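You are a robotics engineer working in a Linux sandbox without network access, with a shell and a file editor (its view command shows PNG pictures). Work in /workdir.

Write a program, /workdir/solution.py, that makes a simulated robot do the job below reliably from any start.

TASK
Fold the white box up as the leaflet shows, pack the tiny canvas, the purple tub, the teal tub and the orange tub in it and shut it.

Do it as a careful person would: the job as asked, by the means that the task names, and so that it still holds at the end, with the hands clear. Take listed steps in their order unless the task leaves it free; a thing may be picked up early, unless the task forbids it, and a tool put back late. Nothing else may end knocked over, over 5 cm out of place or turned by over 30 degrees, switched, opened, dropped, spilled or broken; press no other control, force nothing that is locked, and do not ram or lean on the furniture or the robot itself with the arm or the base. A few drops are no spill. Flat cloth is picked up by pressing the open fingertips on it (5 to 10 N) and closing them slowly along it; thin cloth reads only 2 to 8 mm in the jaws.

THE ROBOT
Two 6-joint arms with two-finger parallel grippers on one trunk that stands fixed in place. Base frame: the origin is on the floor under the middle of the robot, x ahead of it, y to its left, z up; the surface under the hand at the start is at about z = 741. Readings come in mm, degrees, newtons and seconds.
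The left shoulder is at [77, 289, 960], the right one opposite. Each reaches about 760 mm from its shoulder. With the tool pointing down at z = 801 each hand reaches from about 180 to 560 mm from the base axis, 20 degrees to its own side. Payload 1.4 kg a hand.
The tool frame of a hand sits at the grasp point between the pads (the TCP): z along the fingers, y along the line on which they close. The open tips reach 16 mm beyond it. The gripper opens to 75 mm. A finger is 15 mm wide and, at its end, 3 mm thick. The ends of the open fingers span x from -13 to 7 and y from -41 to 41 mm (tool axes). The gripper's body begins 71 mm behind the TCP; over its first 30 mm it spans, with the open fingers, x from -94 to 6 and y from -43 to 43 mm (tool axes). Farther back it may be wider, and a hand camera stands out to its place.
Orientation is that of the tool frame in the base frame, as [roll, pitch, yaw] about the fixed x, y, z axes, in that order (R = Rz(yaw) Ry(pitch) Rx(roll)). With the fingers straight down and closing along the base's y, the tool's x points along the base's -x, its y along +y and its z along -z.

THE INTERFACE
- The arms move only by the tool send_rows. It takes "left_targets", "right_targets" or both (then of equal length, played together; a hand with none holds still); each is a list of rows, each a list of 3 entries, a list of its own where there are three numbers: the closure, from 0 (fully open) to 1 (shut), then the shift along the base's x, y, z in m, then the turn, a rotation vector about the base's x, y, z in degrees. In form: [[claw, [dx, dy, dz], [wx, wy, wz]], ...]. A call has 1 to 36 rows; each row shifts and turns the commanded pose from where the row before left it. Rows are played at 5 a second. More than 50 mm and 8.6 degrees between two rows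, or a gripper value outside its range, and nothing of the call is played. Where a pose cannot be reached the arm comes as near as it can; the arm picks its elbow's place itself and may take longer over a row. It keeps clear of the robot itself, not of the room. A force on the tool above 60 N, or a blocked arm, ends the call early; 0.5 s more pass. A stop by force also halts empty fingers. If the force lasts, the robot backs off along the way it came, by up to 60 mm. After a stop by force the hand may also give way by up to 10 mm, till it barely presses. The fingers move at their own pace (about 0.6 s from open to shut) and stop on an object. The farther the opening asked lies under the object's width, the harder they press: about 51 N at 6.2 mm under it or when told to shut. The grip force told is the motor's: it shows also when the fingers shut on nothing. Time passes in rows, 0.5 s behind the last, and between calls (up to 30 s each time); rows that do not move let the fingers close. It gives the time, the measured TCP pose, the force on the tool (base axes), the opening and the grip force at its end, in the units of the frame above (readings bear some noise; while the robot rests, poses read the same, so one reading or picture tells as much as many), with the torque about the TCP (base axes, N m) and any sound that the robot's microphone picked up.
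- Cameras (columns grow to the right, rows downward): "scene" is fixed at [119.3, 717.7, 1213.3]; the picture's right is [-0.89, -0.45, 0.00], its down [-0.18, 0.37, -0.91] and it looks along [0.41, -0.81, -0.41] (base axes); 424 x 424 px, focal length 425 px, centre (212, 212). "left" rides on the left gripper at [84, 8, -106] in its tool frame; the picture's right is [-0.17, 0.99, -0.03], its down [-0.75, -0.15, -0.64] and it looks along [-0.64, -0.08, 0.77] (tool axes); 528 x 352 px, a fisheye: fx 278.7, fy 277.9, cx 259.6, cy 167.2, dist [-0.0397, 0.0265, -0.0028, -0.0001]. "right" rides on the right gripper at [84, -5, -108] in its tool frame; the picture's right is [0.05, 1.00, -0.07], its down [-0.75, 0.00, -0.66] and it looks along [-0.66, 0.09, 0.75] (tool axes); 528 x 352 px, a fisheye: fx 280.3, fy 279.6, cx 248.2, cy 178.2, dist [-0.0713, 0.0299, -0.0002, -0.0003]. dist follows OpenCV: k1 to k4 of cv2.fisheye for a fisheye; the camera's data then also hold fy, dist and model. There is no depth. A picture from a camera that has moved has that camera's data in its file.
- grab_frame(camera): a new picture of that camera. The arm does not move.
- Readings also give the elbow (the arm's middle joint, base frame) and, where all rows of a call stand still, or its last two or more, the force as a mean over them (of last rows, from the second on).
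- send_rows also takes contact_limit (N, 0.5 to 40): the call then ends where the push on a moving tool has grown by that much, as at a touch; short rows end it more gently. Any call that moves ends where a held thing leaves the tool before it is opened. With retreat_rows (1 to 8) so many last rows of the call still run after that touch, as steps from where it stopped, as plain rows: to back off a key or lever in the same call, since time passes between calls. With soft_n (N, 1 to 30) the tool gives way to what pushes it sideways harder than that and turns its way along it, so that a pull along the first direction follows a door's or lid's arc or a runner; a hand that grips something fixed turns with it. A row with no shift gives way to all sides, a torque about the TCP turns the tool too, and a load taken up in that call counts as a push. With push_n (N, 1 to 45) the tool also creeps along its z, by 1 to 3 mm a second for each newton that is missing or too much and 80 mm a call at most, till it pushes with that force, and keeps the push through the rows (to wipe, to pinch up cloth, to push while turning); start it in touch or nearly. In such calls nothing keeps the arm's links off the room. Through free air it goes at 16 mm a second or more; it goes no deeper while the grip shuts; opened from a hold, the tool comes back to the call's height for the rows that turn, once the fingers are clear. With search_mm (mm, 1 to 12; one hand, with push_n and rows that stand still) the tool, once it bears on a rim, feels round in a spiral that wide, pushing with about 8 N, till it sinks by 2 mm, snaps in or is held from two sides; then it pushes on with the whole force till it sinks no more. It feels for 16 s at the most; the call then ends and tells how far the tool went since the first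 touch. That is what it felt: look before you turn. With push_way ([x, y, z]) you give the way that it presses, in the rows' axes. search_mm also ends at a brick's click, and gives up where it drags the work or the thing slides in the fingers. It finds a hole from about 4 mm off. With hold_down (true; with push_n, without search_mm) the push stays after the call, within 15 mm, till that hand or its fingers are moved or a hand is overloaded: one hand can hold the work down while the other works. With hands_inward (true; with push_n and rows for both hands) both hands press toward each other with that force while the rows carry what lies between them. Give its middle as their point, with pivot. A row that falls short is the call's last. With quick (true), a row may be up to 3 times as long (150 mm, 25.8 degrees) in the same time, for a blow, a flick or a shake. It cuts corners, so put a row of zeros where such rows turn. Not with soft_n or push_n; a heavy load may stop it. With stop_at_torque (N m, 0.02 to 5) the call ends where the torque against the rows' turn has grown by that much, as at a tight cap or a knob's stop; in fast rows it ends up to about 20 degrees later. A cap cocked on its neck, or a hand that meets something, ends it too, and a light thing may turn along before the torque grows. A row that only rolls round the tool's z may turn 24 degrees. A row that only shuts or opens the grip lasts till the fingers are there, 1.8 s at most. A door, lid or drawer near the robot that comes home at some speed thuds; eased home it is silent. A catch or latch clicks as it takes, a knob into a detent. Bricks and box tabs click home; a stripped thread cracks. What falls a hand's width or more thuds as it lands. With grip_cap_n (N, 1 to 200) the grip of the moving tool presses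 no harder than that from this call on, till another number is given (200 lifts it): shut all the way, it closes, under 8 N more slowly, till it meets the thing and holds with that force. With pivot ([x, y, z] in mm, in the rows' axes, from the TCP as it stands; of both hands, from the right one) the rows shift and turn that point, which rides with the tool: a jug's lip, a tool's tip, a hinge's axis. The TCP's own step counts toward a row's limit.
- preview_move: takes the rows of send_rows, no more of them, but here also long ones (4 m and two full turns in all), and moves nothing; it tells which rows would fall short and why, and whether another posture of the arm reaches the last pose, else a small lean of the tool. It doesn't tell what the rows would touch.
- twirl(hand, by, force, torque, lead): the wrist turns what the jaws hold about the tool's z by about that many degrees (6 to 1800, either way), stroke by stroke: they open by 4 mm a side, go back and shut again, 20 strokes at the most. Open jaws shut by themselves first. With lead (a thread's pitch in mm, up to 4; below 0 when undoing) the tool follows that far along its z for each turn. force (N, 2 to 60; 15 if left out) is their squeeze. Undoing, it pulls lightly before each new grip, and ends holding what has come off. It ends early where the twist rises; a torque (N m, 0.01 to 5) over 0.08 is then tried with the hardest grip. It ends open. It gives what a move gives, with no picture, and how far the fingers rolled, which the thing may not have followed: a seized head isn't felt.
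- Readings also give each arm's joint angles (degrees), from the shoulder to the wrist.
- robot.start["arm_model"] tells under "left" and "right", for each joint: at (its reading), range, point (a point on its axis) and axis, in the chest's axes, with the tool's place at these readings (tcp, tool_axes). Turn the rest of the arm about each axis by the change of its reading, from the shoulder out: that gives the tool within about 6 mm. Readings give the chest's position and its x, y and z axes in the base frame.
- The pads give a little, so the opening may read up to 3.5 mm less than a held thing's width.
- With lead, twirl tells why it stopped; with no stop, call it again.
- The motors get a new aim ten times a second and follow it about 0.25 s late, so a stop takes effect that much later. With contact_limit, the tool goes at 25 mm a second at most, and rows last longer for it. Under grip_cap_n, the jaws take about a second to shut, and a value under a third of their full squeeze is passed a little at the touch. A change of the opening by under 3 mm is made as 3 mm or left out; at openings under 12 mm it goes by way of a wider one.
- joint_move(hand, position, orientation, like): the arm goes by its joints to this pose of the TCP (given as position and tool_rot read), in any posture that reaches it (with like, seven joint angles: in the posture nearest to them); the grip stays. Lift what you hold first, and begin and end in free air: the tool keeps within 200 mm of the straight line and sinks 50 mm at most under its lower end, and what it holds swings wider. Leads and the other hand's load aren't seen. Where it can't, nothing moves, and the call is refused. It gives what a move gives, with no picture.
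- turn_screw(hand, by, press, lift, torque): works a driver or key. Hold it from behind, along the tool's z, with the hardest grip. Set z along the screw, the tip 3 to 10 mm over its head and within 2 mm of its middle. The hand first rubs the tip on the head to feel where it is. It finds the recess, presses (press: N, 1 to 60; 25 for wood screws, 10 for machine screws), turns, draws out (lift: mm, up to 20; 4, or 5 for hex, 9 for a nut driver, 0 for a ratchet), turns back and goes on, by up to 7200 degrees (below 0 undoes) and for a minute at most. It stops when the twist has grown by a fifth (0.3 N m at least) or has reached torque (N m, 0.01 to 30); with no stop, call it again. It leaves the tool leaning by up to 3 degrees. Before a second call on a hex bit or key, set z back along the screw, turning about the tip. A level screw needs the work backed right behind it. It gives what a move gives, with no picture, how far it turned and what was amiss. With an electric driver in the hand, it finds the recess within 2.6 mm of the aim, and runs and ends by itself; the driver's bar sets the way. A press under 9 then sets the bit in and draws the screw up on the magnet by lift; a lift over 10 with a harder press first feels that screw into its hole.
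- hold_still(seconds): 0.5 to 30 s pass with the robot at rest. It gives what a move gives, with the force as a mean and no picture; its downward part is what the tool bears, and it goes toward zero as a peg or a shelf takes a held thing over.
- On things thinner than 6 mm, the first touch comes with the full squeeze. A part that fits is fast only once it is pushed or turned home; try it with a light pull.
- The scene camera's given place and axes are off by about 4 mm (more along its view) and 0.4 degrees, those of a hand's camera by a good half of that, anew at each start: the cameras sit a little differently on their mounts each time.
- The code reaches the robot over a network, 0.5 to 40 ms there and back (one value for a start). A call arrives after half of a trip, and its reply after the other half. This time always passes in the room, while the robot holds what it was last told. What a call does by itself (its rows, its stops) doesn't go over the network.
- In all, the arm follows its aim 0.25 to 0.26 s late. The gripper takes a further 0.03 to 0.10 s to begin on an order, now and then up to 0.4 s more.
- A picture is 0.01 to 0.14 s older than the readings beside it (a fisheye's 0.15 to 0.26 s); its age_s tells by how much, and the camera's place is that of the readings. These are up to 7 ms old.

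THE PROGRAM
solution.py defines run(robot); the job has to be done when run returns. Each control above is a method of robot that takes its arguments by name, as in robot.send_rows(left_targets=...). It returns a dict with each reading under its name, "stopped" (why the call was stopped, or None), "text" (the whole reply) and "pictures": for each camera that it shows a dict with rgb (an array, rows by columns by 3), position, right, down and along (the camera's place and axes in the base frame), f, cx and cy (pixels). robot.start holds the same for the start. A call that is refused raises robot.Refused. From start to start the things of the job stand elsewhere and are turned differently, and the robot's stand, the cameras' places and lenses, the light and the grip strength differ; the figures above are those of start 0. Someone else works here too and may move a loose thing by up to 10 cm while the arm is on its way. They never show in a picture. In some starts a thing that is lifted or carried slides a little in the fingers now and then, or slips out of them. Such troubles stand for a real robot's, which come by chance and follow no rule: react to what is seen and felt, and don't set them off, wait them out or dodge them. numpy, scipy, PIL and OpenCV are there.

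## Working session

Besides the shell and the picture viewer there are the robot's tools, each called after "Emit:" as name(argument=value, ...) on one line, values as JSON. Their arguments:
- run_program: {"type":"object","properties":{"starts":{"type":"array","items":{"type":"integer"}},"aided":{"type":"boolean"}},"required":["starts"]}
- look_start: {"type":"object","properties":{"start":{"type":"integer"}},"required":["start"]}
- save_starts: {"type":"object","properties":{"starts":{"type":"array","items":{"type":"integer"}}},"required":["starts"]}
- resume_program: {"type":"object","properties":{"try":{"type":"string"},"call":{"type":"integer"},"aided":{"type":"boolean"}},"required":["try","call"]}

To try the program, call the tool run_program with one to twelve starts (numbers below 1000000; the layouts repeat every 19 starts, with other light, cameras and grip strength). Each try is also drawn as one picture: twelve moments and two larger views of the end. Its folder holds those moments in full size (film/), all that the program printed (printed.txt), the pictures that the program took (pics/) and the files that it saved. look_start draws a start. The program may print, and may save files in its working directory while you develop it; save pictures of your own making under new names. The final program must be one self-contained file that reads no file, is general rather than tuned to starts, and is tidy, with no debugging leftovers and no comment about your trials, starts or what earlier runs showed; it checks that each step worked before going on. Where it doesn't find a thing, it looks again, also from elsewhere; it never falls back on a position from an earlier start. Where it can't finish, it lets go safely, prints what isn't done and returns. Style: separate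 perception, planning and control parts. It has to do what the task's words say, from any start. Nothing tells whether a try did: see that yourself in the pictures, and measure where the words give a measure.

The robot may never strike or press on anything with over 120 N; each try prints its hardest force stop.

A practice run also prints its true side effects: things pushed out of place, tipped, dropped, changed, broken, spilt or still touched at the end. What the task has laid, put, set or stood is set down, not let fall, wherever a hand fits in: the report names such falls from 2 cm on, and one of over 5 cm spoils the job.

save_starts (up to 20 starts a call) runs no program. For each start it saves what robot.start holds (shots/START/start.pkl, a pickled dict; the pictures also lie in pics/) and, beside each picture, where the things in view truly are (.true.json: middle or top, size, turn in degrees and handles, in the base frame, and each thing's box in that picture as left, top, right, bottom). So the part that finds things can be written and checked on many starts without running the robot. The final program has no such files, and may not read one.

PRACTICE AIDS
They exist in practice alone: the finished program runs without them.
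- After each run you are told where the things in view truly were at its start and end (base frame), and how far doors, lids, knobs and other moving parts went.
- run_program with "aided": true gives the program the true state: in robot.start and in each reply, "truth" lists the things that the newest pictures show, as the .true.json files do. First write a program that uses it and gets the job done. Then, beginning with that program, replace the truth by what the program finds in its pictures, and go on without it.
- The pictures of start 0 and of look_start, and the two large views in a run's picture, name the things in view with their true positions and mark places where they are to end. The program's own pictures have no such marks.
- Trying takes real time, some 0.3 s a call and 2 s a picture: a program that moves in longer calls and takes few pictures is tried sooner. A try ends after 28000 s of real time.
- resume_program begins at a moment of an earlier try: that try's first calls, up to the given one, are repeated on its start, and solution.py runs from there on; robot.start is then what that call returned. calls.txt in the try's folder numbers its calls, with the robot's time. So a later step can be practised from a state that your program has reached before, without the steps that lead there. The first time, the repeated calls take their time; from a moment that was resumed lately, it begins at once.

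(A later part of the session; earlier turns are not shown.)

```bash
cd /workdir && wc -l src/* dev/y.py dev/ev.py && cat src/j_job.py
```

```text
    99 src/a_geom.py
   161 src/b_arm.py
   147 src/c_box.py
   112 src/d_control.py
   344 src/e_sight.py
   121 src/f_things.py
   110 src/g_plan.py
   129 src/h_layout.py
   150 src/i_folds.py
   563 src/j_job.py
    99 dev/y.py
    35 dev/ev.py
  2070 total


# ========================================================================================= the job

TABLE_LEVEL = 741.0  # about; the cameras tell the true height
CAMERAS = (*HANDS, 'scene')


class Worker:
    """The moves and looks that all steps share."""

    def __init__(self, robot):
        self.robot, self.hands, self.world = robot, Hands(robot), World()
        self.arms, self.calibration, self.work = self.hands.arms, Calibration(self.hands), None

    def view(self, camera):
        return View(camera, self.robot.grab_frame(camera=camera)['pictures'][camera], self.hands)

    def space(self, hand, without=None, **options):
        return Space(self.hands, hand, self.world.obstacles(without), self.world.level, **options)

    def travel(self, hand, goal, rest=1, **options):
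        way, room = self.space(hand, **options).way(self.hands.aim(hand), goal)
        if room < -6:
            raise Trouble(f'there is no free way for the {hand} hand')
        self.hands.move(hand, *way, step=45, rest=rest)
        self.hands.hang_free(hand)

    def rest(self, hand):
        goal = rest_pose(self.arms[hand], self.world.level)
        if norm(goal.p - self.hands.aim(hand).p) > 20:
            self.travel(hand, goal, rest=0)

    def watch(self, hand, target, heading=None, distance=450):
        """Aims a hand's camera at a point, from that hand's own side unless a heading is given."""
        heading = -90 * self.arms[hand].side if heading is None else heading
        self.travel(hand, roomiest(self.space(hand).room, watch_poses(target, heading, distance), 15)[0])

    def survey(self, hand, expected=None):
        """Measures the box, as `hand` will meet it. The panels in `expected` have been moved, to about these angles."""
        views = [self.view(camera) for camera in (hand, OTHER[hand], 'scene')]
        found = track(views, self.world.box.folded(expected or {}), expected or ())
        if found.support < 0.45 or found.count < 40:
            raise Trouble('the box is not where it was')
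        tips = self.hands.pose(hand).p
        slip = found.views[0].p + found.views[0].R @ views[0].R.T @ (tips - views[0].p) - tips
        self.world.box = found.box.moved(found.box.origin - slip * [1, 1, 0], found.box.yaw)
        return self.world.box

    def press(self, hand, pose, force):
        """Sets the fingertips on the card and keeps them pressing."""
        hover = shifted(pose, Z * 6)
        self.travel(hand, hover)
        self.hands.settle(hand, hover, within=1.5)
        touching = shifted(self.hands.aim(hand), -Z * 6)
        self.hands.move(hand, touching, self.arms[hand].pressing(touching, -Z * force), step=5, rest=2)

    def hold_down(self, hand, x, y, lean):
        box = self.world.box
        self.press(hand, tips_at(box.at(x, y, CARD), box.tool(0, lean, -90 * self.arms[hand].side), 0), 15)

    def lift_off(self, hand, height=30):
        pose = self.hands.pose(hand)._replace(gap=self.hands.aim(hand).gap)
        self.hands.move(hand, *(shifted(pose, Z * z) for z in (0, 4, 12, height)), grip_cap_n=200)
        self.hands.hang_free(hand)

    def look_from(self, hand, pose):
        """A view from a pose, which also serves the calibration; none if the hand can't get there."""
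        space = self.space(hand)
        way, room = space.way(self.hands.aim(hand), pose) if space.room(pose) > 0 else (None, -1)
        if room < 0:
            return []
        self.hands.move(hand, *way, step=45, rest=2)
        view = self.view(hand)
        self.calibration.add(view)
        return [view]

    def look_round(self):
        """Finds the blank, the table and the things, and learns the errors of the arms."""
        views = [View(camera, picture, self.hands) for camera, picture in self.robot.start['pictures'].items()]
        self.calibration.blanks.append(find_blank(views, TABLE_LEVEL))
        for view in views:
            self.calibration.add(view)
        self.world.box = self.calibration.solve()
        for x, y, z, heading, lean in ((380, 110, 200, 0, 15), (340, 170, 170, -90, -10), (420, 150, 170, -130, -10),
                                       (400, 200, 110, -20, 35), (380, 330, 190, -20, 15)):
            for hand, arm in self.arms.items():
                views += self.look_from(hand, Pose(vec(x, y * arm.side, self.world.level + z), tool(heading * arm.side, lean), OPEN))
        for turn, (hand, arm) in product((-50, 40), self.arms.items()):
            middle = self.world.box.at(*MIDDLE)
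            self.rest(OTHER[hand])
            poses = watch_poses(middle, arm.azimuth(middle) - turn * arm.side, 330)
            views += self.look_from(hand, roomiest(self.space(hand).room, poses, 15)[0])
        views.append(self.view('scene'))
        self.calibration.add(views[-1])
        self.world.box = self.calibration.solve()
        for view in views:
            view.locate(self.hands)
        self.world.table = Table(views, self.world.box)
        self.work = work_place(self.world.table)
        for name in THINGS:
            place = find_thing(name, views, self.world.table, self.world.box)
            if place:
                self.world.things[name] = place

    def calibrate(self):
        """Refines the arms' errors in the postures that the folding takes."""
        box = self.world.box
        self.calibration.blanks.append(box)
        for hand, arm in self.arms.items():
            self.rest(OTHER[hand])
            for x, y, z, heading, lean, toward in ((0, 150, 70, 0, 35, -90), (40, 120, 85, -90, 35, 0), (-50, 140, 85, -90, 28, 180),
                                                   (0, 130, 50, -90, 0, 0), (-10, 70, 75, 0, 20, 90), (0, 30, 70, 60, 0, 0)):
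                self.look_from(hand, Pose(box.at(x, MIDDLE[1] + y * arm.side, z), box.tool(heading * arm.side, lean, toward * arm.side), OPEN))
        self.world.box = self.calibration.solve()


class Carrier(Worker):
    """The steps that move the things and the box about."""

    just_found = None

    def search(self, name):
        """Looks all over the table for a thing, from ever new places."""
        views = []
        for x, y in ((560, 130), (420, 300), (380, 40), (620, 330), (420, 480)):
            for hand, arm in self.arms.items():
                target = vec(x, y * arm.side, self.world.level)
                self.rest(OTHER[hand])
                self.watch(hand, target, arm.azimuth(target), 300)
                views.append(self.view(hand))
            views.append(self.view('scene'))
            place = find_thing(name, views, self.world.table, self.world.box)
            if place:
                self.world.things[name], self.just_found = place, name
                return
        raise Trouble(f'the {name} is nowhere to be seen')

    def spot(self, name, hand):
        """Where a hand's camera sees a thing, near the place that it is thought to have; or None."""
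        was, view = self.world.things[name], self.view(hand)
        now, score = match_thing(name, [view], self.world.table, self.world.box, was.p)
        sight = now.p + Z * SIZES[name][2] - view.p
        away, doubt = unit(sight * [1, 1, 0]), 5 * norm(sight[:2]) / abs(sight[2])  # a flat view tells distance poorly
        return now._replace(p=now.p - away * 0.7 * np.clip((now.p - was.p) @ away, -doubt, doubt)) if score > 0.5 else None

    def plan(self, name, goals, holds=HOLDS):
        spaces = {hand: self.space(hand, name, alone=True) for hand in HANDS}
        return plan_carry(spaces, name, self.world.things[name], goals, holds)

    def carry(self, plan):
        """Picks a thing up and sets it down. If it has gone or slips, finds it anew and leaves it at that."""
        _, name, hand, take, put, goal = plan
        hands, things, was = self.hands, self.world.things, self.world.things[name]
        self.rest(OTHER[hand])
        self.travel(hand, backed(take), rest=2, without=name)
        # The white canvas on the white card can't be told from one side; a search just before has seen it from many.
        now, self.just_found = self.spot(name, hand) or (was if name == self.just_found else None), None
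        if now is None:
            return self.search(name)
        things[name], shift, turn = now, (now.p - was.p) * [1, 1, 0], wrap(now.yaw - was.yaw, 180) * (name == CANVAS)
        if norm(shift) > 16 or abs(turn) > 12:
            return
        take = shifted(turned(take, was.p, Z * turn), shift)
        take = next(pose for pose in [take, *between(take, plan.take, 2)] if self.arms[hand].reaches(pose))
        for pose in (backed(take, 35), take):
            hands.approach(hand, pose)
        hands.grip(hand, 0, rest=5, grip_cap_n=18)
        if self.holds(hand):
            load = np.r_[(things[name].p + Z * 18 - take.p) @ take.R, SIZES[name][0] / 2 + 2]
            hands.move(hand, lifted(take)._replace(gap=0), step=12)
            self.travel(hand, shifted(put, Z * 16)._replace(gap=0), without=name, load=load)
        arrived = self.holds(hand)
        for z in (8, 0) if arrived else ():
            hands.approach(hand, shifted(put, Z * z)._replace(gap=0))
            arrived, things[name] = self.holds(hand), goal
        hands.grip(hand, min(hands.read(hand).gap + 14, OPEN), grip_cap_n=200)
        hands.move(hand, backed(hands.aim(hand), 70), step=25)
        hands.grip(hand, OPEN)
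        now = self.spot(name, hand)
        if now is None and not arrived:
            return self.search(name)
        things[name] = now or goal

    def holds(self, hand):
        return self.hands.read(hand).gap > 12

    def is_parked(self, name, parking):
        place = self.world.things[name]
        obstacles = np.vstack([self.world.obstacles(name), self.work.folded(OPEN_TRAY).points()[::2]])
        spaces = {hand: Space(self.hands, hand, obstacles[obstacles[:, 2] > self.world.level + 8], self.world.level, alone=True) for hand in HANDS}
        return parking.allows(name, place) and plan_carry(spaces, name, place, [self.slot(name, self.work)], HOLDS[:3])

    def slot(self, name, box):
        return Place(box.at(*SLOTS[name], CARD), box.yaw)

    def make_room(self):
        """Brings the things out of the box's way and into easy reach."""
        for name in THINGS:
            if name not in self.world.things:
                self.search(name)
        parking = Parking(self.world, self.work, list(self.arms.values()))
        for _ in range(12):
            waiting = [name for name in THINGS if not self.is_parked(name, parking)]
            if not waiting:
                return
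            plans = [self.plan(name, parking.places(name)) for name in waiting]
            if not any(plans):
                plans = [self.plan(name, parking.places(name, relay=True)) for name in waiting]
            if not any(plans):
                break
            self.carry(min(filter(None, plans), key=lambda plan: plan.cost))
        raise Trouble(f'the {waiting[0]} could not be moved')

    def draw_toward(self, goal):
        """Takes the box by a side wall and draws it toward a place."""
        hands, spaces = self.hands, {hand: self.space(hand, alone=True) for hand in HANDS}
        (hand, wall, take, draw, leave, drawn), _ = roomiest(
            lambda way: min(map(spaces[way.hand].freedom, [backed(way.take[0]), *way.take, *way.draw, way.leave, backed(way.leave)])),
            drawings(self.world.box, goal), 12)
        self.rest(OTHER[hand])
        self.travel(hand, backed(take[0], 35))
        hands.approach(hand, take[0])
        extra = hands.aim(hand).p - take[0].p
        hands.move(hand, *(shifted(pose, extra) for pose in take), step=8, rest=2, grip_cap_n=200)
        hands.move(hand, *draw, step=15, rest=1)
        hands.settle(hand, draw[-1], within=2)
        hands.move(hand, leave, step=8, rest=1)
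        hands.move(hand, backed(leave, 35))
        hands.grip(hand, OPEN)
        self.world.box = drawn
        self.watch(OTHER[hand], drawn.origin)
        self.survey(hand, {wall: drawn.angles[wall]})

    def misplacement(self):
        box = self.world.box
        return norm(box.origin - self.work.origin) + 2.5 * abs(wrap(box.yaw - self.work.yaw))

    def draw_box(self, within=24):
        """Draws the box to its work place."""
        for attempt in range(6):
            if self.misplacement() < within + 4 * attempt:
                return
            self.draw_toward(self.work)
        raise Trouble('the box could not be drawn to its work place')

    def take_stock(self):
        """Looks the box over from both sides, and draws it back if the work has shifted it."""
        for _ in range(2):
            for hand in HANDS:
                self.watch(hand, self.world.box.at(*MIDDLE))
            self.survey('left')
            if self.misplacement() < 22:
                return
            self.draw_box(16)

    def is_packed(self, name):
        x, y, _ = self.world.box.local(foot_outline(name, self.world.things[name])).T
        return abs(x).max() < 77 and -75 < y.min() and y.max() < 64

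    def pack(self):
        self.take_stock()
        for _ in range(12):
            name = next((name for name in THINGS if not self.is_packed(name)), None)
            if name is None:
                return
            plan = (self.plan(name, [self.slot(name, self.world.box)])
                    or self.plan(name, Parking(self.world, self.world.box, list(self.arms.values())).places(name)))
            if plan is None:
                break
            self.carry(plan)
        raise Trouble(f'the {name} could not be put into the box')


class Folder(Carrier):
    """The steps that fold the card."""

    def opening(self, name):
        angles = self.world.box.angles
        return angles[name] + (angles['inner'] if name == 'top' else 0)

    def land(self, astride, flat, tilt=0.0):
        hand = astride.stance.hand
        self.hands.approach(hand, shifted(astride.landing(flat, 0, tilt), Z * 6))
        self.hands.move(hand, shifted(self.hands.aim(hand), -Z * 7), astride.landing(flat, PIN_FORCE, tilt), step=5, rest=1)

    def catch(self, astride, tilt):
        """Closes the jaws on a flat panel's cut edge, and gives their gap. The hand is tilted till it is the outer tip that slides."""
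        hands, hand, least = self.hands, astride.stance.hand, astride.width + astride.inset - 1.5
        for change in (1.6, 1.4, 1.2, 1.0, 0.8, 0):
            self.land(astride, True, tilt)
            landed = hands.pose(hand)
            hands.move(hand, astride.catching(tilt), step=2, rest=5, grip_cap_n=2 * EDGE_FORCE)
            closed = hands.pose(hand)
            if closed.gap > least:
                return closed.gap
            pin_slid = (tip_of(closed) - tip_of(landed)) @ astride.outward + (landed.gap - closed.gap) / 2 > 4
            if closed.gap > least - 4:  # the edge is caught, but the pin stands on the panel itself
                astride.pin -= astride.outward * 2
            tilt += change if pin_slid else -change * (closed.gap <= least - 4)
            self.lift_off(hand, 12)
        raise Trouble(f'the edge of the {astride.stance.name} could not be caught')

    def crease(self, stance, goal, enough):
        """Folds a panel one-handed, toward `goal` degrees, till it rests at `enough`."""
        name, hand, width = stance.name, stance.hand, WIDTHS[stance.name]
        hands, space, moving = self.hands, self.space(hand), 'inner' if name == 'top' else name
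        for attempt in range(8):
            angle = self.opening(name)
            if angle >= enough:
                return
            flat = angle < FLAT
            inset = -3.0 * (name == 'top') if flat else min(width + 3, 70 - width * cos(angle))
            if attempt == 0:
                self.travel(hand, shifted(Astride(space, self.world.box, stance, inset).landing(flat), Z * 12))
                self.survey(hand)
            astride = Astride(space, self.world.box, stance, inset)
            if flat:
                gap = self.catch(astride, (-1.5, -0.3, -2.7)[attempt % 3])
                reached = 40 if name == 'top' else max(astride.most_lean([width]), 40)
                over, back = Astride(space, self.world.box, stance, max(gap - width, inset)).pry(reached)
            else:
                self.land(astride, False)
                over, back, reached = astride.stroke(angle, goal)
            # A quick roll would lift the pin.
            hands.move(hand, over[0], *over, turn=2.5, rest=10 if reached > 150 else 1, grip_cap_n=EDGE_FORCE)
            hands.move(hand, *back, turn=5, grip_cap_n=200)
            hands.hang_free(hand)
            self.survey(hand, {moving: springs_back_to(reached - 8)})
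        raise Trouble(f'the {name} does not stay folded')

    def press_side(self, name):
        """Presses a side wall so far over that it comes to rest upright; any farther, and its ears are bent back."""
        hands, arm, side = self.hands, self.arms['left'], PANELS[name].outward[0]
        for goal in (152, 157, 161, 165):
            box = self.world.box
            if box.angles[name] >= 85:
                return

            def pushing(angle, force):
                return arm.pressing(side_pose(box, name, angle), box.R @ vec(-side * sin(angle), 0, cos(angle)) * 3 - Z * force)

            outside = shifted(side_pose(box, name, 50), box.R[:, 0] * side * 12)
            self.travel('left', arm.raised(outside, 35))
            hands.approach('left', outside)
            hands.move('left', *(pushing(angle, 0) for angle in np.linspace(65, goal, 10)), rest=1)
            force = 0.0
            while force < 30 and (missing := goal - side_angle(box, hands.pose('left')) + max(force - 12, 0) / 3) > 1:
                force += np.clip(missing / 3, 1.5, 4)
                hands.move('left', pushing(goal, force), rest=1)
            hands.grip('left', 0, rest=8)
            hands.move('left', *(side_pose(box, name, angle) for angle in np.linspace(goal, 65, 11)), step=8)
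            hands.rise('left', 45)
            hands.grip('left', OPEN)
            self.survey('left', {name: 88, name.replace('side', 'front ear'): -10, name.replace('side', 'back ear'): -10})
        if self.world.box.angles[name] < 82:
            raise Trouble(f'the {name} does not stay upright')

    def stance(self, names, hands):
        spaces = {(name, hand): self.space(hand, name, alone=True) for name, hand in product(names, hands)}
        return max(stances(names, hands), key=lambda stance: ease(spaces[stance[:2]], self.world, stance))

    def bare_edge(self, name):
        """Shifts the box if the table's edge lies just beyond that of a flat panel on its near side."""
        for _ in range(3):
            box = self.world.box
            width = ledge(self.world.table, box, name)
            if box.angles[name] >= FLAT or snag(width) < 0:
                return
            x = min(box.origin[0] - width + vec(-12, 24), key=lambda x: abs(x - self.work.origin[0]))
            self.draw_toward(box.moved((x, *self.work.origin[1:]), self.work.yaw))

    def fold_first_side(self):
        """Folds up whichever side wall is easiest to get at where the blank lies, as a handle."""
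        box = self.world.box
        stance = self.stance([name for name in SIDES if box.angles[name] > FLAT] or SIDES, HANDS)
        self.rest(stance.hand)
        self.watch(OTHER[stance.hand], box.hinge(stance.name)[0])
        self.crease(stance, 145, 7 + Astride(self.space(stance.hand), box, stance, 19).most_lean() / 3)

    def fold_sides(self):
        self.bare_edge('near side')
        for name in reversed(SIDES):
            if self.opening(name) < 60:
                self.watch('right', self.world.box.origin)
                self.crease(self.stance([name], ['left']), 145, 60)
        self.take_stock()
        self.hold_down('right', 0, -165, 25)
        for name in SIDES:
            self.press_side(name)
        self.lift_off('right')

    def fold_ear(self, name, hand, goal, enough):
        """Takes an ear by its upper edge and swings it far in, so that it comes to rest square to its wall."""
        hands, arm, wall = self.hands, self.arms[hand], PANELS[name].parent
        for more in (0, 5, 9, 9, None):
            box = self.world.box
            start = box.angles[name]
            if start >= enough:
                return
            if more is None:
                raise Trouble(f'the {name} does not stay folded in')
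            angles = [angle for angle in np.linspace(start, goal + more, 30) if arm.reaches(ear_pose(arm, box, name, 0, {name: angle}, angle), 2)]
            around = ear_pose(arm, box, name, 50, {}, angles[0])
            self.travel(hand, arm.raised(around, 30))
            hands.approach(hand, around)
            hands.grip(hand, 0, rest=3, grip_cap_n=200)
            held = 0.2 < hands.read(hand).gap < 6
            if held:
                hands.move(hand, *(ear_pose(arm, box, name, 0, {name: angle, wall: 89}, angle) for angle in angles[::-2][::-1]), rest=8)
                hands.move(hand, *(ear_pose(arm, box, name, 0, {name: angle, wall: 89}) for angle in np.linspace(angles[-1], 97, 5)))
            hands.grip(hand, 30)
            hands.rise(hand, 35)
            hands.grip(hand, OPEN)
            self.survey(hand, {name: 87 if held else start})

    def fold_back_ears(self):
        self.take_stock()
        self.hold_down('left', 0, 110, 10)
        for name in ('far back ear', 'near back ear'):
            self.fold_ear(name, 'right', 165, 85)
        self.lift_off('left')

    def fold_front_ears(self):
        self.take_stock()
        self.hold_down('right', 0, -165, 25)
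        self.crease(stances(['top'], ['left'])[0], 46, 9)
        for name in ('far front ear', 'near front ear'):
            self.fold_ear(name, 'left', 158, 80)
        self.lift_off('right')

    def push_along(self, hand, x, stations, bias, other=None):
        """Leads a fingertip through stations over the front wall (left hand) or the back wall (right hand).

        `bias` is what has to be added to the soft arm's aim; it is kept up to date.
        """
        box, arm = self.world.box, self.arms[hand]
        for wall, panel, radius, lean, gap, *push in stations:
            tip, reach = box.at(x, *beyond_wall(arm.side, wall, panel, radius)), vec(0, -arm.side * (gap + FINGER_END) / 2, TIP_REACH)
            R = box.tool(0, lean, -90 * arm.side)
            aim = arm.pressing(Pose(tip + bias - R @ reach, R, gap), box.R @ vec(0, *push), tip + bias)
            self.hands.move_both({hand: [aim], **({OTHER[hand]: [other]} if other else {})}, step=10, rest=1)
            pose = self.hands.pose(hand)
            bias[:] = np.clip(bias + 0.6 * (tip - pose.p - pose.R @ reach), -8, 8)
            if self.hands.force(hand)[2] > 25:
                raise Trouble('the card has jammed')

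    def fold_front(self):
        """Pushes the front wall up, rolls its hem over the ears and presses the tabs into their slots."""
        hands, x = self.hands, -52
        self.take_stock()
        self.hold_down('right', -10, -38, 15)
        box = self.survey('left')
        y, z = beyond_wall(1, 0, self.opening('top'), 50)
        outside, under = (tips_at(box.at(x, y + ahead, max(z - 11, 5)), box.tool(0, 40, -90), 0) for ahead in (20, 0))
        self.travel('left', shifted(outside, Z * 8))
        hands.approach('left', outside)
        hands.move('left', shifted(hands.aim('left'), under.p - outside.p), step=8)
        self.push_along('left', x, ROLLING, np.zeros(3))

        def pinch(height, lean, gap):
            return with_tip(box.at(x, 77.5, height), box.tool(0, lean, 180), gap)

        lean = next((lean for lean in (25, 22, 19) if self.arms['left'].reaches(pinch(28, lean, 13), 3)), 16)
        hands.move('left', pinch(30, 0, 13), pinch(28, lean, 13), step=8, rest=1)
        hands.clicks = 0
        hands.grip('left', 0, rest=5, grip_cap_n=7)
        for height in (10, 3, -3, -9, -15):
            if hands.clicks < 2 and hands.force('left')[2] < 40:
                hands.move('left', pinch(height, lean, 0), step=4, rest=2)
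        hands.move('left', pinch(28, lean, 0), step=8)
        hands.grip('left', 40, grip_cap_n=200)
        hands.rise('left', 65)
        self.lift_off('right')
        self.watch('right', box.origin)
        self.survey('left', {'front': 90, 'top': 90, 'inner': 90})
        if hands.clicks < 2:
            raise Trouble('the tabs of the front wall did not click home')

    def fold_lid_flaps(self):
        self.take_stock()
        self.watch('left', self.world.box.at(0, -210, 0))
        self.crease(stances(['flap'], ['right'])[0], 117, 50)
        self.take_stock()
        self.bare_edge('near wing')
        for name in ('near wing', 'far wing'):
            self.watch('left', self.world.box.at(0, -210, 0))
            self.crease(self.stance([name], ['right']), 165, 85)

    def raise_back(self):
        """Folds the back wall up by one of the lid's wings, with the left hand holding the tray."""
        self.take_stock()
        hands, box, (left, right) = self.hands, self.world.box, self.arms.values()
        holding = tips_at(box.at(-60, 77.4, 30), box.tool(0, 22, 180), 30)
        self.travel('left', shifted(holding, Z * 35))
        hands.approach('left', holding)
        hands.grip('left', 0, rest=2, grip_cap_n=30)
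        holding = shifted(hands.aim('left'), -Z * 4)
        around = wing_pose(box, box.angles['back'], box.angles['lid'])._replace(gap=40)
        self.travel('right', backed(around, 55))
        hands.approach('right', around)
        hands.grip('right', 0, rest=3, grip_cap_n=200)
        for back, lid, force in RAISING:
            push, crease = box.R @ vec(0, sin(back), cos(back) - 0.3) * force, box.folded({'back': back}).on('back', (-83, -131.7, 0))
            hands.move_both({'left': [left.pressing(holding, -push * [1, 1, 0])], 'right': [right.pressing(wing_pose(box, back, lid), push, crease)]},
                            step=10, turn=4, rest=10 * (back > 90))
        hands.grip('right', 40)
        hands.move('right', backed(hands.aim('right'), 55))
        hands.grip('right', OPEN)
        hands.grip('left', 30)
        hands.rise('left', 45)
        self.watch('left', box.origin)
        self.survey('right', {'back': 35, 'lid': -3})

    def reach_under_lid(self):
        box = self.world.box
        _, y, z = box.local(box.on('lid', (0, -284, 0)))
        if z < 20:
            raise Trouble('the lid does not stand off the table')
        outside, under = (tips_at(box.at(0, y + ahead, max(0.75 * z - 15, 6)), box.tool(0, 48, 90), 0) for ahead in (-35, 25))
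        self.travel('right', outside)
        self.hands.move('right', under)

    def shut(self):
        """The right hand swings the lid over, while the left one backs the box and then guides the flap in."""
        hands, bias = self.hands, np.zeros(3)

        def in_front(y, z):
            return with_tip(self.world.box.at(0, y, z), self.world.box.tool(-90, 52), 60)

        def at_flap(off=4, **angles):
            _, y, z = self.world.box.local(self.world.box.folded(angles).on('flap', (0, -308, 0)))
            return in_front(y + off, z - 4)

        self.take_stock()
        self.travel('left', in_front(110, 55))
        self.survey('left')
        hands.approach('left', in_front(84, 42))
        self.reach_under_lid()
        self.push_along('right', 0, SWINGING, bias)
        hands.move('left', in_front(125, 50), step=15)
        self.push_along('right', 0, TUCKING[:1], bias)
        box = self.survey('left', {'back': 89, 'lid': 58, 'flap': self.world.box.angles['flap']})
        hands.move('left', at_flap(25, flap=min(box.angles['flap'], 60)), at_flap(flap=85), step=10, rest=1)
        hands.approach('left', at_flap(flap=105))
        extra = hands.aim('left').p - at_flap(flap=105).p
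        guiding = [at_flap(flap=105), in_front(63, 80), in_front(65, 67), in_front(70, 61), in_front(76, 60)]
        for station, guide in zip(TUCKING, guiding):
            self.push_along('right', 0, [station], bias, shifted(guide, extra))
        hands.move('left', in_front(110, 80))
        self.push_along('right', 0, CLOSING, bias)
        hands.move('right', hands.aim('right'), rest=25)
        hands.grip('right', OPEN)
        self.lift_off('right', 90)
        self.rest('right')
        box = self.survey('left', {'back': 90, 'lid': 90, 'flap': 90})
        if box.angles['back'] + box.angles['lid'] < 175:
            raise Trouble('the lid does not stay shut')
        self.rest('left')

    def steps(self):
        return [self.look_round, self.make_room, self.fold_first_side, self.draw_box, self.calibrate, self.fold_sides, self.fold_back_ears,
                self.fold_front_ears, self.fold_front, self.fold_lid_flaps, self.raise_back, self.pack, self.shut]
```

```bash
cd /workdir && cat dev/ev.py dev/y.py dev/mk dev/rs
```

```text
import os; os.environ['OMP_NUM_THREADS']='1'; os.environ['OPENBLAS_NUM_THREADS']='1'
exec(open('/workdir/dev/p.py').read()); cv2.setNumThreads(1)
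from multiprocessing import Pool
def rec(n):
    r=pickle.load(open(f'/tmp/sv/{n}.pkl','rb')); r['V']=[view_of(s) for s in r['S']]; t=r['t']=Box(*r['true']); b=Box(*r['before']) if r['before'] else t
    g=np.random.default_rng(r['k'])
    if 'draw' in r['tag']: b=b.moved(t.origin+g.normal(size=3)*[9,3,0],t.yaw+g.normal()*1.5)
    r['prior']=b; r['expected']=r['expected'] or {}; T=r['T']=Table.__new__(Table); T.__dict__=r['table']; return r
def A(b,n): return b.angles[n]+(n=='inner')*b.angles['top']
def one(n):
    r=rec(n); t0=time.time(); f=estimate(r); b,t=f.box,r['t']
    return dict(fresh={k for k,v in TRUE.items() if any(v in s['T'] for s in r['S'])},n=n,tag=r['tag'],exp=r['expected'],e=np.r_[(b.origin-t.origin)[:2],b.yaw-t.yaw],est={k:A(b,k) for k in NAMES},true={k:A(t,k) for k in NAMES},sup=f.support,count=f.count,dt=time.time()-t0,moved=norm(r['prior'].origin-t.origin))
TRUE={'far side':'left side','near side':'right side','far front ear':'left front ear','near front ear':'right front ear','far back ear':'left back ear','near back ear':'right back ear','front':'front wall','top':'wall top','inner':'inner wall','back':'back wall','lid':'lid','flap':'lid flap','far wing':'left lid wing','near wing':'right lid wing','floor':'white box'}
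def estimate(r):
    b,E=r['prior'],dict(r['expected'])
    if b.is_locked() or 'front' in E: b=b.folded(LOCKED); E={k:v for k,v in E.items() if k not in LOCKED}
    else: b=b.folded({'top':0,'inner':A(b,'inner')})
    if 'back' in E:
        E.pop('flap',0)
        if E['back']<80: E={'back':33,'lid':-2}
        elif E['lid']>80: b=b.folded({'flap':90,'far wing':90,'near wing':90})
    return track(r['V'],b.folded(E),{n:(max(min(a,b.angles[n])-12,-50 if 'ear' in n or n=='lid' else 0),max(a,b.angles[n])+18) for n,a in E.items()})
def names(pat='*'): return sorted(os.path.basename(f)[:-4] for f in glob.glob(f'/tmp/sv/{pat}.pkl'))
def report(R,lim=6):
    print(len(R),'dt',np.mean([r['dt'] for r in R]).round(2),'pose rms',np.sqrt(np.mean([r['e']**2 for r in R],0)),'bad',[(r['n'],*r['e'].round().astype(int).tolist(),round(r['sup'],2)) for r in R if norm(r['e']*[1,1,3])>7 or r['sup']<.45 or r['count']<40][:14])
    print('support',np.percentile([100*r['sup'] for r in R],[0,1,3,10,50]),'count',np.percentile([r['count'] for r in R],[0,1,3,10,50]))
    for k in NAMES[1:]:
        if k=='top': continue
        E=[(r['est'][k]-r['true'][k],r) for r in R if k in r['exp'] and k in r['fresh']]; O=[(r['est'][k]-r['true'][k],r) for r in R if k not in r['exp'] and k in r['fresh']]
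        F=lambda E:[f"{r['n']}:{r['true'][k]:.0f}{e:+.0f}" for e,r in sorted(E,key=lambda x:-abs(x[0])) if abs(e)>lim]
        print(short(k),len(E),f"med {np.median([e for e,_ in E] or [0]):.1f} mad {np.median([abs(e) for e,_ in E] or [0]):.1f} bad{len(F(E))}",*F(E)[:7],f'| other{len(F(O))}',*F(O)[:3])
if __name__=='__main__':
    for f in sys.argv[2:]: exec(open(f).read())
    with Pool(2) as p: R=p.map(one,names(sys.argv[1]),4)
    pickle.dump(R,open('/tmp/R.pkl','wb')); report(R)
import zlib,base64
DRY=False; TRUTH=True; UNTIL=None; STATE=None; ONLY=None
def gauged(J):
    r=J.robot; b,tb=Box(*r.gauge[0]),Box(*r.gauge[1]); return Box(b.at(*tb.local(r.box.origin)),r.box.yaw+b.yaw-tb.yaw,r.box.angles)
def true_place(J,n):
    r=J.robot; b,tb=Box(*r.gauge[0]),Box(*r.gauge[1]); t=r.items[n]; return Place(b.at(*tb.local(vec(*t['centre'][:2],t['foot_top_z'][0]))),t['yaw']+b.yaw-tb.yaw)
def I(v): return ','.join(f'{x:.0f}' for x in np.ravel(v)).replace('-0','0')
_solve=Calibration.solve
def _s(C):
    b=_solve(C); r=C.hands.robot; r.gauge=((b.origin,b.yaw),(r.box.origin,r.box.yaw)); return b
Calibration.solve=_s
_survey=Worker.survey
def _sv(J,hand,expected=None,*a,**k):
    bad=''
    try: _survey(J,hand,expected,*a,**k)
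    except Trouble as e:
        bad=' LOST'
        if not TRUTH: log('  lost',J.robot.k); raise
    b,t=J.world.box,gauged(J); r=J.robot; A=lambda b,n:b.angles[n]+(n=='inner')*b.angles['top']
    pickle.dump(dict(k=r.k,hand=hand,expected=expected,before=getattr(J,'before',None),true=(t.origin,t.yaw,t.angles)),r.g); r.g.flush(); J.before=(t.origin,t.yaw,t.angles)
    log(f"  s{r.k} {I(t.origin[:2])}/{t.yaw:.0f} e{I((b.origin-t.origin)[:2])}",*[f"{short(n)}={A(t,n):.0f}"+(f"({A(b,n)-A(t,n):+.0f})" if abs(A(b,n)-A(t,n))>2.5 else '') for n in NAMES if n!='top' and (n in (expected or ()) or abs(A(b,n)-A(t,n))>6)],bad,*['TILT']*(r.tilt>3))
    if TRUTH: J.world.box=t.moved(b.origin,b.yaw) if norm(b.origin-t.origin)<4 and abs(b.yaw-t.yaw)<1.5 else t
    return J.world.box
Worker.survey=_sv
_carry=Carrier.carry
def _c(J,P):
    n=P.name; was=J.world.things[n].p; _carry(J,P); t=true_place(J,n)
    log(f"  {n[:4]} {P.hand[0]}{np.degrees(np.arccos(-P.take.R[2,2])):.0f} {I(was[:2])}>{I(P.goal.p[:2])} c{P.cost:.0f} off {I(t.p-P.goal.p)} e{I((J.world.things[n].p-t.p)[:2])}",*[f"TILT{J.robot.items[n]['tilt']}"]*(J.robot.items[n]['tilt']>3))
Carrier.carry=_c
def save_state(J,name):
    W=J.world; r=J.robot; B=lambda b:b and (b.origin,b.yaw,b.angles)
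    D=dict(step=name,n=r.n,errors={h:J.arms[h].errors for h in HANDS},scene=J.hands.scene_errors,sent={h:tuple(J.hands.sent[h]) for h in HANDS},box=B(W.box),work=B(J.work),table=W.table and W.table.__dict__,
           things={k:tuple(v) for k,v in W.things.items()},spy=dict(angles=r.angles,items=r.items,z=r.z,gauge=getattr(r,'gauge',None)),spybox=B(r.box))
    open(f'state_{name}.txt','w').write(f'{r.n} '+base64.b64encode(zlib.compress(pickle.dumps(D))).decode())
def load_state(J,text):
    D=pickle.loads(zlib.decompress(base64.b64decode(text))); W=J.world; r=J.robot
    for h in HANDS: J.arms[h].errors=D['errors'][h]; J.hands.sent[h]=Pose(*D['sent'][h])
    J.hands.scene_errors=D['scene']; W.box=Box(*D['box']); J.work=Box(*D['work']); W.table=Table.__new__(Table); W.table.__dict__=D['table']; W.things={k:Place(*v) for k,v in D['things'].items()}
    r.__dict__.update(D['spy']); r.box=Box(*D['spybox']); r.n=D['n']; return D['step']
def run(robot):
    _LOG.append(open('log.txt','w')); r=Spy(robot); r.g=open('surveys.bin','wb'); J=Folder(r); r.J=J; t0=time.time(); steps=J.steps()
    if STATE: first=load_state(J,STATE); steps=steps[[s.__name__ for s in steps].index(first):]
    try:
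        for s in steps:
            if ONLY and s.__name__ not in ONLY: continue
            save_state(J,s.__name__); log(f"{s.__name__} #{r.n} t{J.hands.reading['t']:.0f}"); s()
            if s.__name__=='look_round': log('  work',I(J.work.origin),'box',I(J.world.box.origin),*[n for n in THINGS if n not in J.world.things])
            if s.__name__==UNTIL: break
        log(f"END #{r.n} t{J.hands.reading['t']:.0f} real {time.time()-t0:.0f}")
    except Exception as e:
        log('ERR',f'#{r.n} k{r.k}',repr(e),*[f'{f.name}:{f.lineno}' for f in traceback.extract_tb(e.__traceback__)[1:]])
        if not DRY: [J.view(c) for c in CAMERAS]
_cr=Folder.crease
def _cr2(J,st,*a): log('  *',short(st.name),st.hand[0],st.along,st.slant,Astride(J.space(st.hand),J.world.box,st,25).most_lean()); _cr(J,st,*a)
Folder.crease=_cr2
_catch=Folder.catch
def _ca(J,A,tilt):
    if DRY: J.land(A,True,tilt); J.hands.move(A.stance.hand,A.catching(tilt)); return A.width+A.inset+3
    n=J.robot.n; g=_catch(J,A,tilt)
    if J.robot.n-n>7: log(f'  catch{J.robot.n-n}')
    return g
Folder.catch=_ca
_room=roomiest
def roomiest(rate,options,enough):
    b=_room(rate,options,enough)
    if isinstance(b[0],Drawing): w=b[0]; log('  draw',w.hand[0],short(w.wall),I(w.box.origin[:2]),'lean',I([np.degrees(np.arccos(-p.R[2,2])) for p in (w.take[0],w.draw[0],w.leave)]),f'room{b[1]:.0f}')
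    return b
_travel=Worker.travel
def _t(J,hand,goal,rest=1,**k):
    try: _travel(J,hand,goal,rest,**k)
    except Trouble as e:
        if 'free way' in str(e):
            S=J.space(hand,**k)
            for nm,p in (('from',J.hands.aim(hand)),('to',goal)):
                o=[]
                for z in (0,30,60,90):
                    q=shifted(p,Z*z); C=S.arm.capsules(q); o.append(I([S.arm.margin(*S.arm.nominal(q.p,q.R)),capsule_gap(C,S.other),body_gap(C),point_gap(C,S.obstacles)]))
                log('  ',nm,I(p.p),'joint,other,body,obst',*o)
        raise
Worker.travel=_t
_ps=side_angle
def side_angle(b,p):
    a=_ps(b,p) if not DRY else 180; log(f'  @{a:.0f}'); return a
TRACE=(); PICS=False; SHOW=()
_send=Hands.send
def _sd(H,poses,options):
    try: _send(H,poses,options)
    finally:
        r=H.robot; fr=[f for f in traceback.extract_stack() if 'solution' in f.filename and f.name not in('<module>','run','_sd','send','play','move','move_both','grip') and f.name[0]!='_']
        if getattr(r,'gauge',None) and not DRY:
          on=any(f.name in TRACE for f in fr) and fr[-1].name not in ('travel','settle')
          if on and PICS: [r.J.view(c) for c in (poses if PICS is True else PICS)]
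          b=gauged(r.J)
          for h in poses:
            p=H.pose(h); t=[b.local(p.p+p.R@vec(0,s*(p.gap/2+1.5),16)) for s in (-1,1)]; F=lambda v:','.join(f'{x:.1f}' for x in v)
            line=f"#{r.n} k{r.k} {fr[-1].name}:{fr[-1].lineno} {h[0]} {F(t[0])} {F(t[1]) if p.gap>3 else ''} g{p.gap:.1f}/{H.sent[h].gap:.0f} f{H.reading[h+'_grip_force']:.0f} F{I(H.force(h))}"+' click'*H.reading['text'].count('click')+' left'*('left the tool' in H.reading['text'])
            print(line,'q'+I(H.reading[h+'_joint angles']),file=open('trace.txt','a'))
            if on: log(line,*[f'{short(n)}={r.angles.get(n,0):.0f}' for n in SHOW])
Hands.send=_sd
#!/bin/bash
cd /workdir/dev; cat ../src/[a-z]_*.py n.py "$@" > ../solution.py
#!/bin/bash
# rs RUN START STEP "extra python"
f=$(ls -d ../runs/$(printf %03d $1)_start$2)/state_$3.txt; echo "STATE='$(cut -d' ' -f2 $f)'; $4" > /tmp/st.py; ./mk y.py /tmp/st.py; echo call $(cut -d' ' -f1 $f)
```

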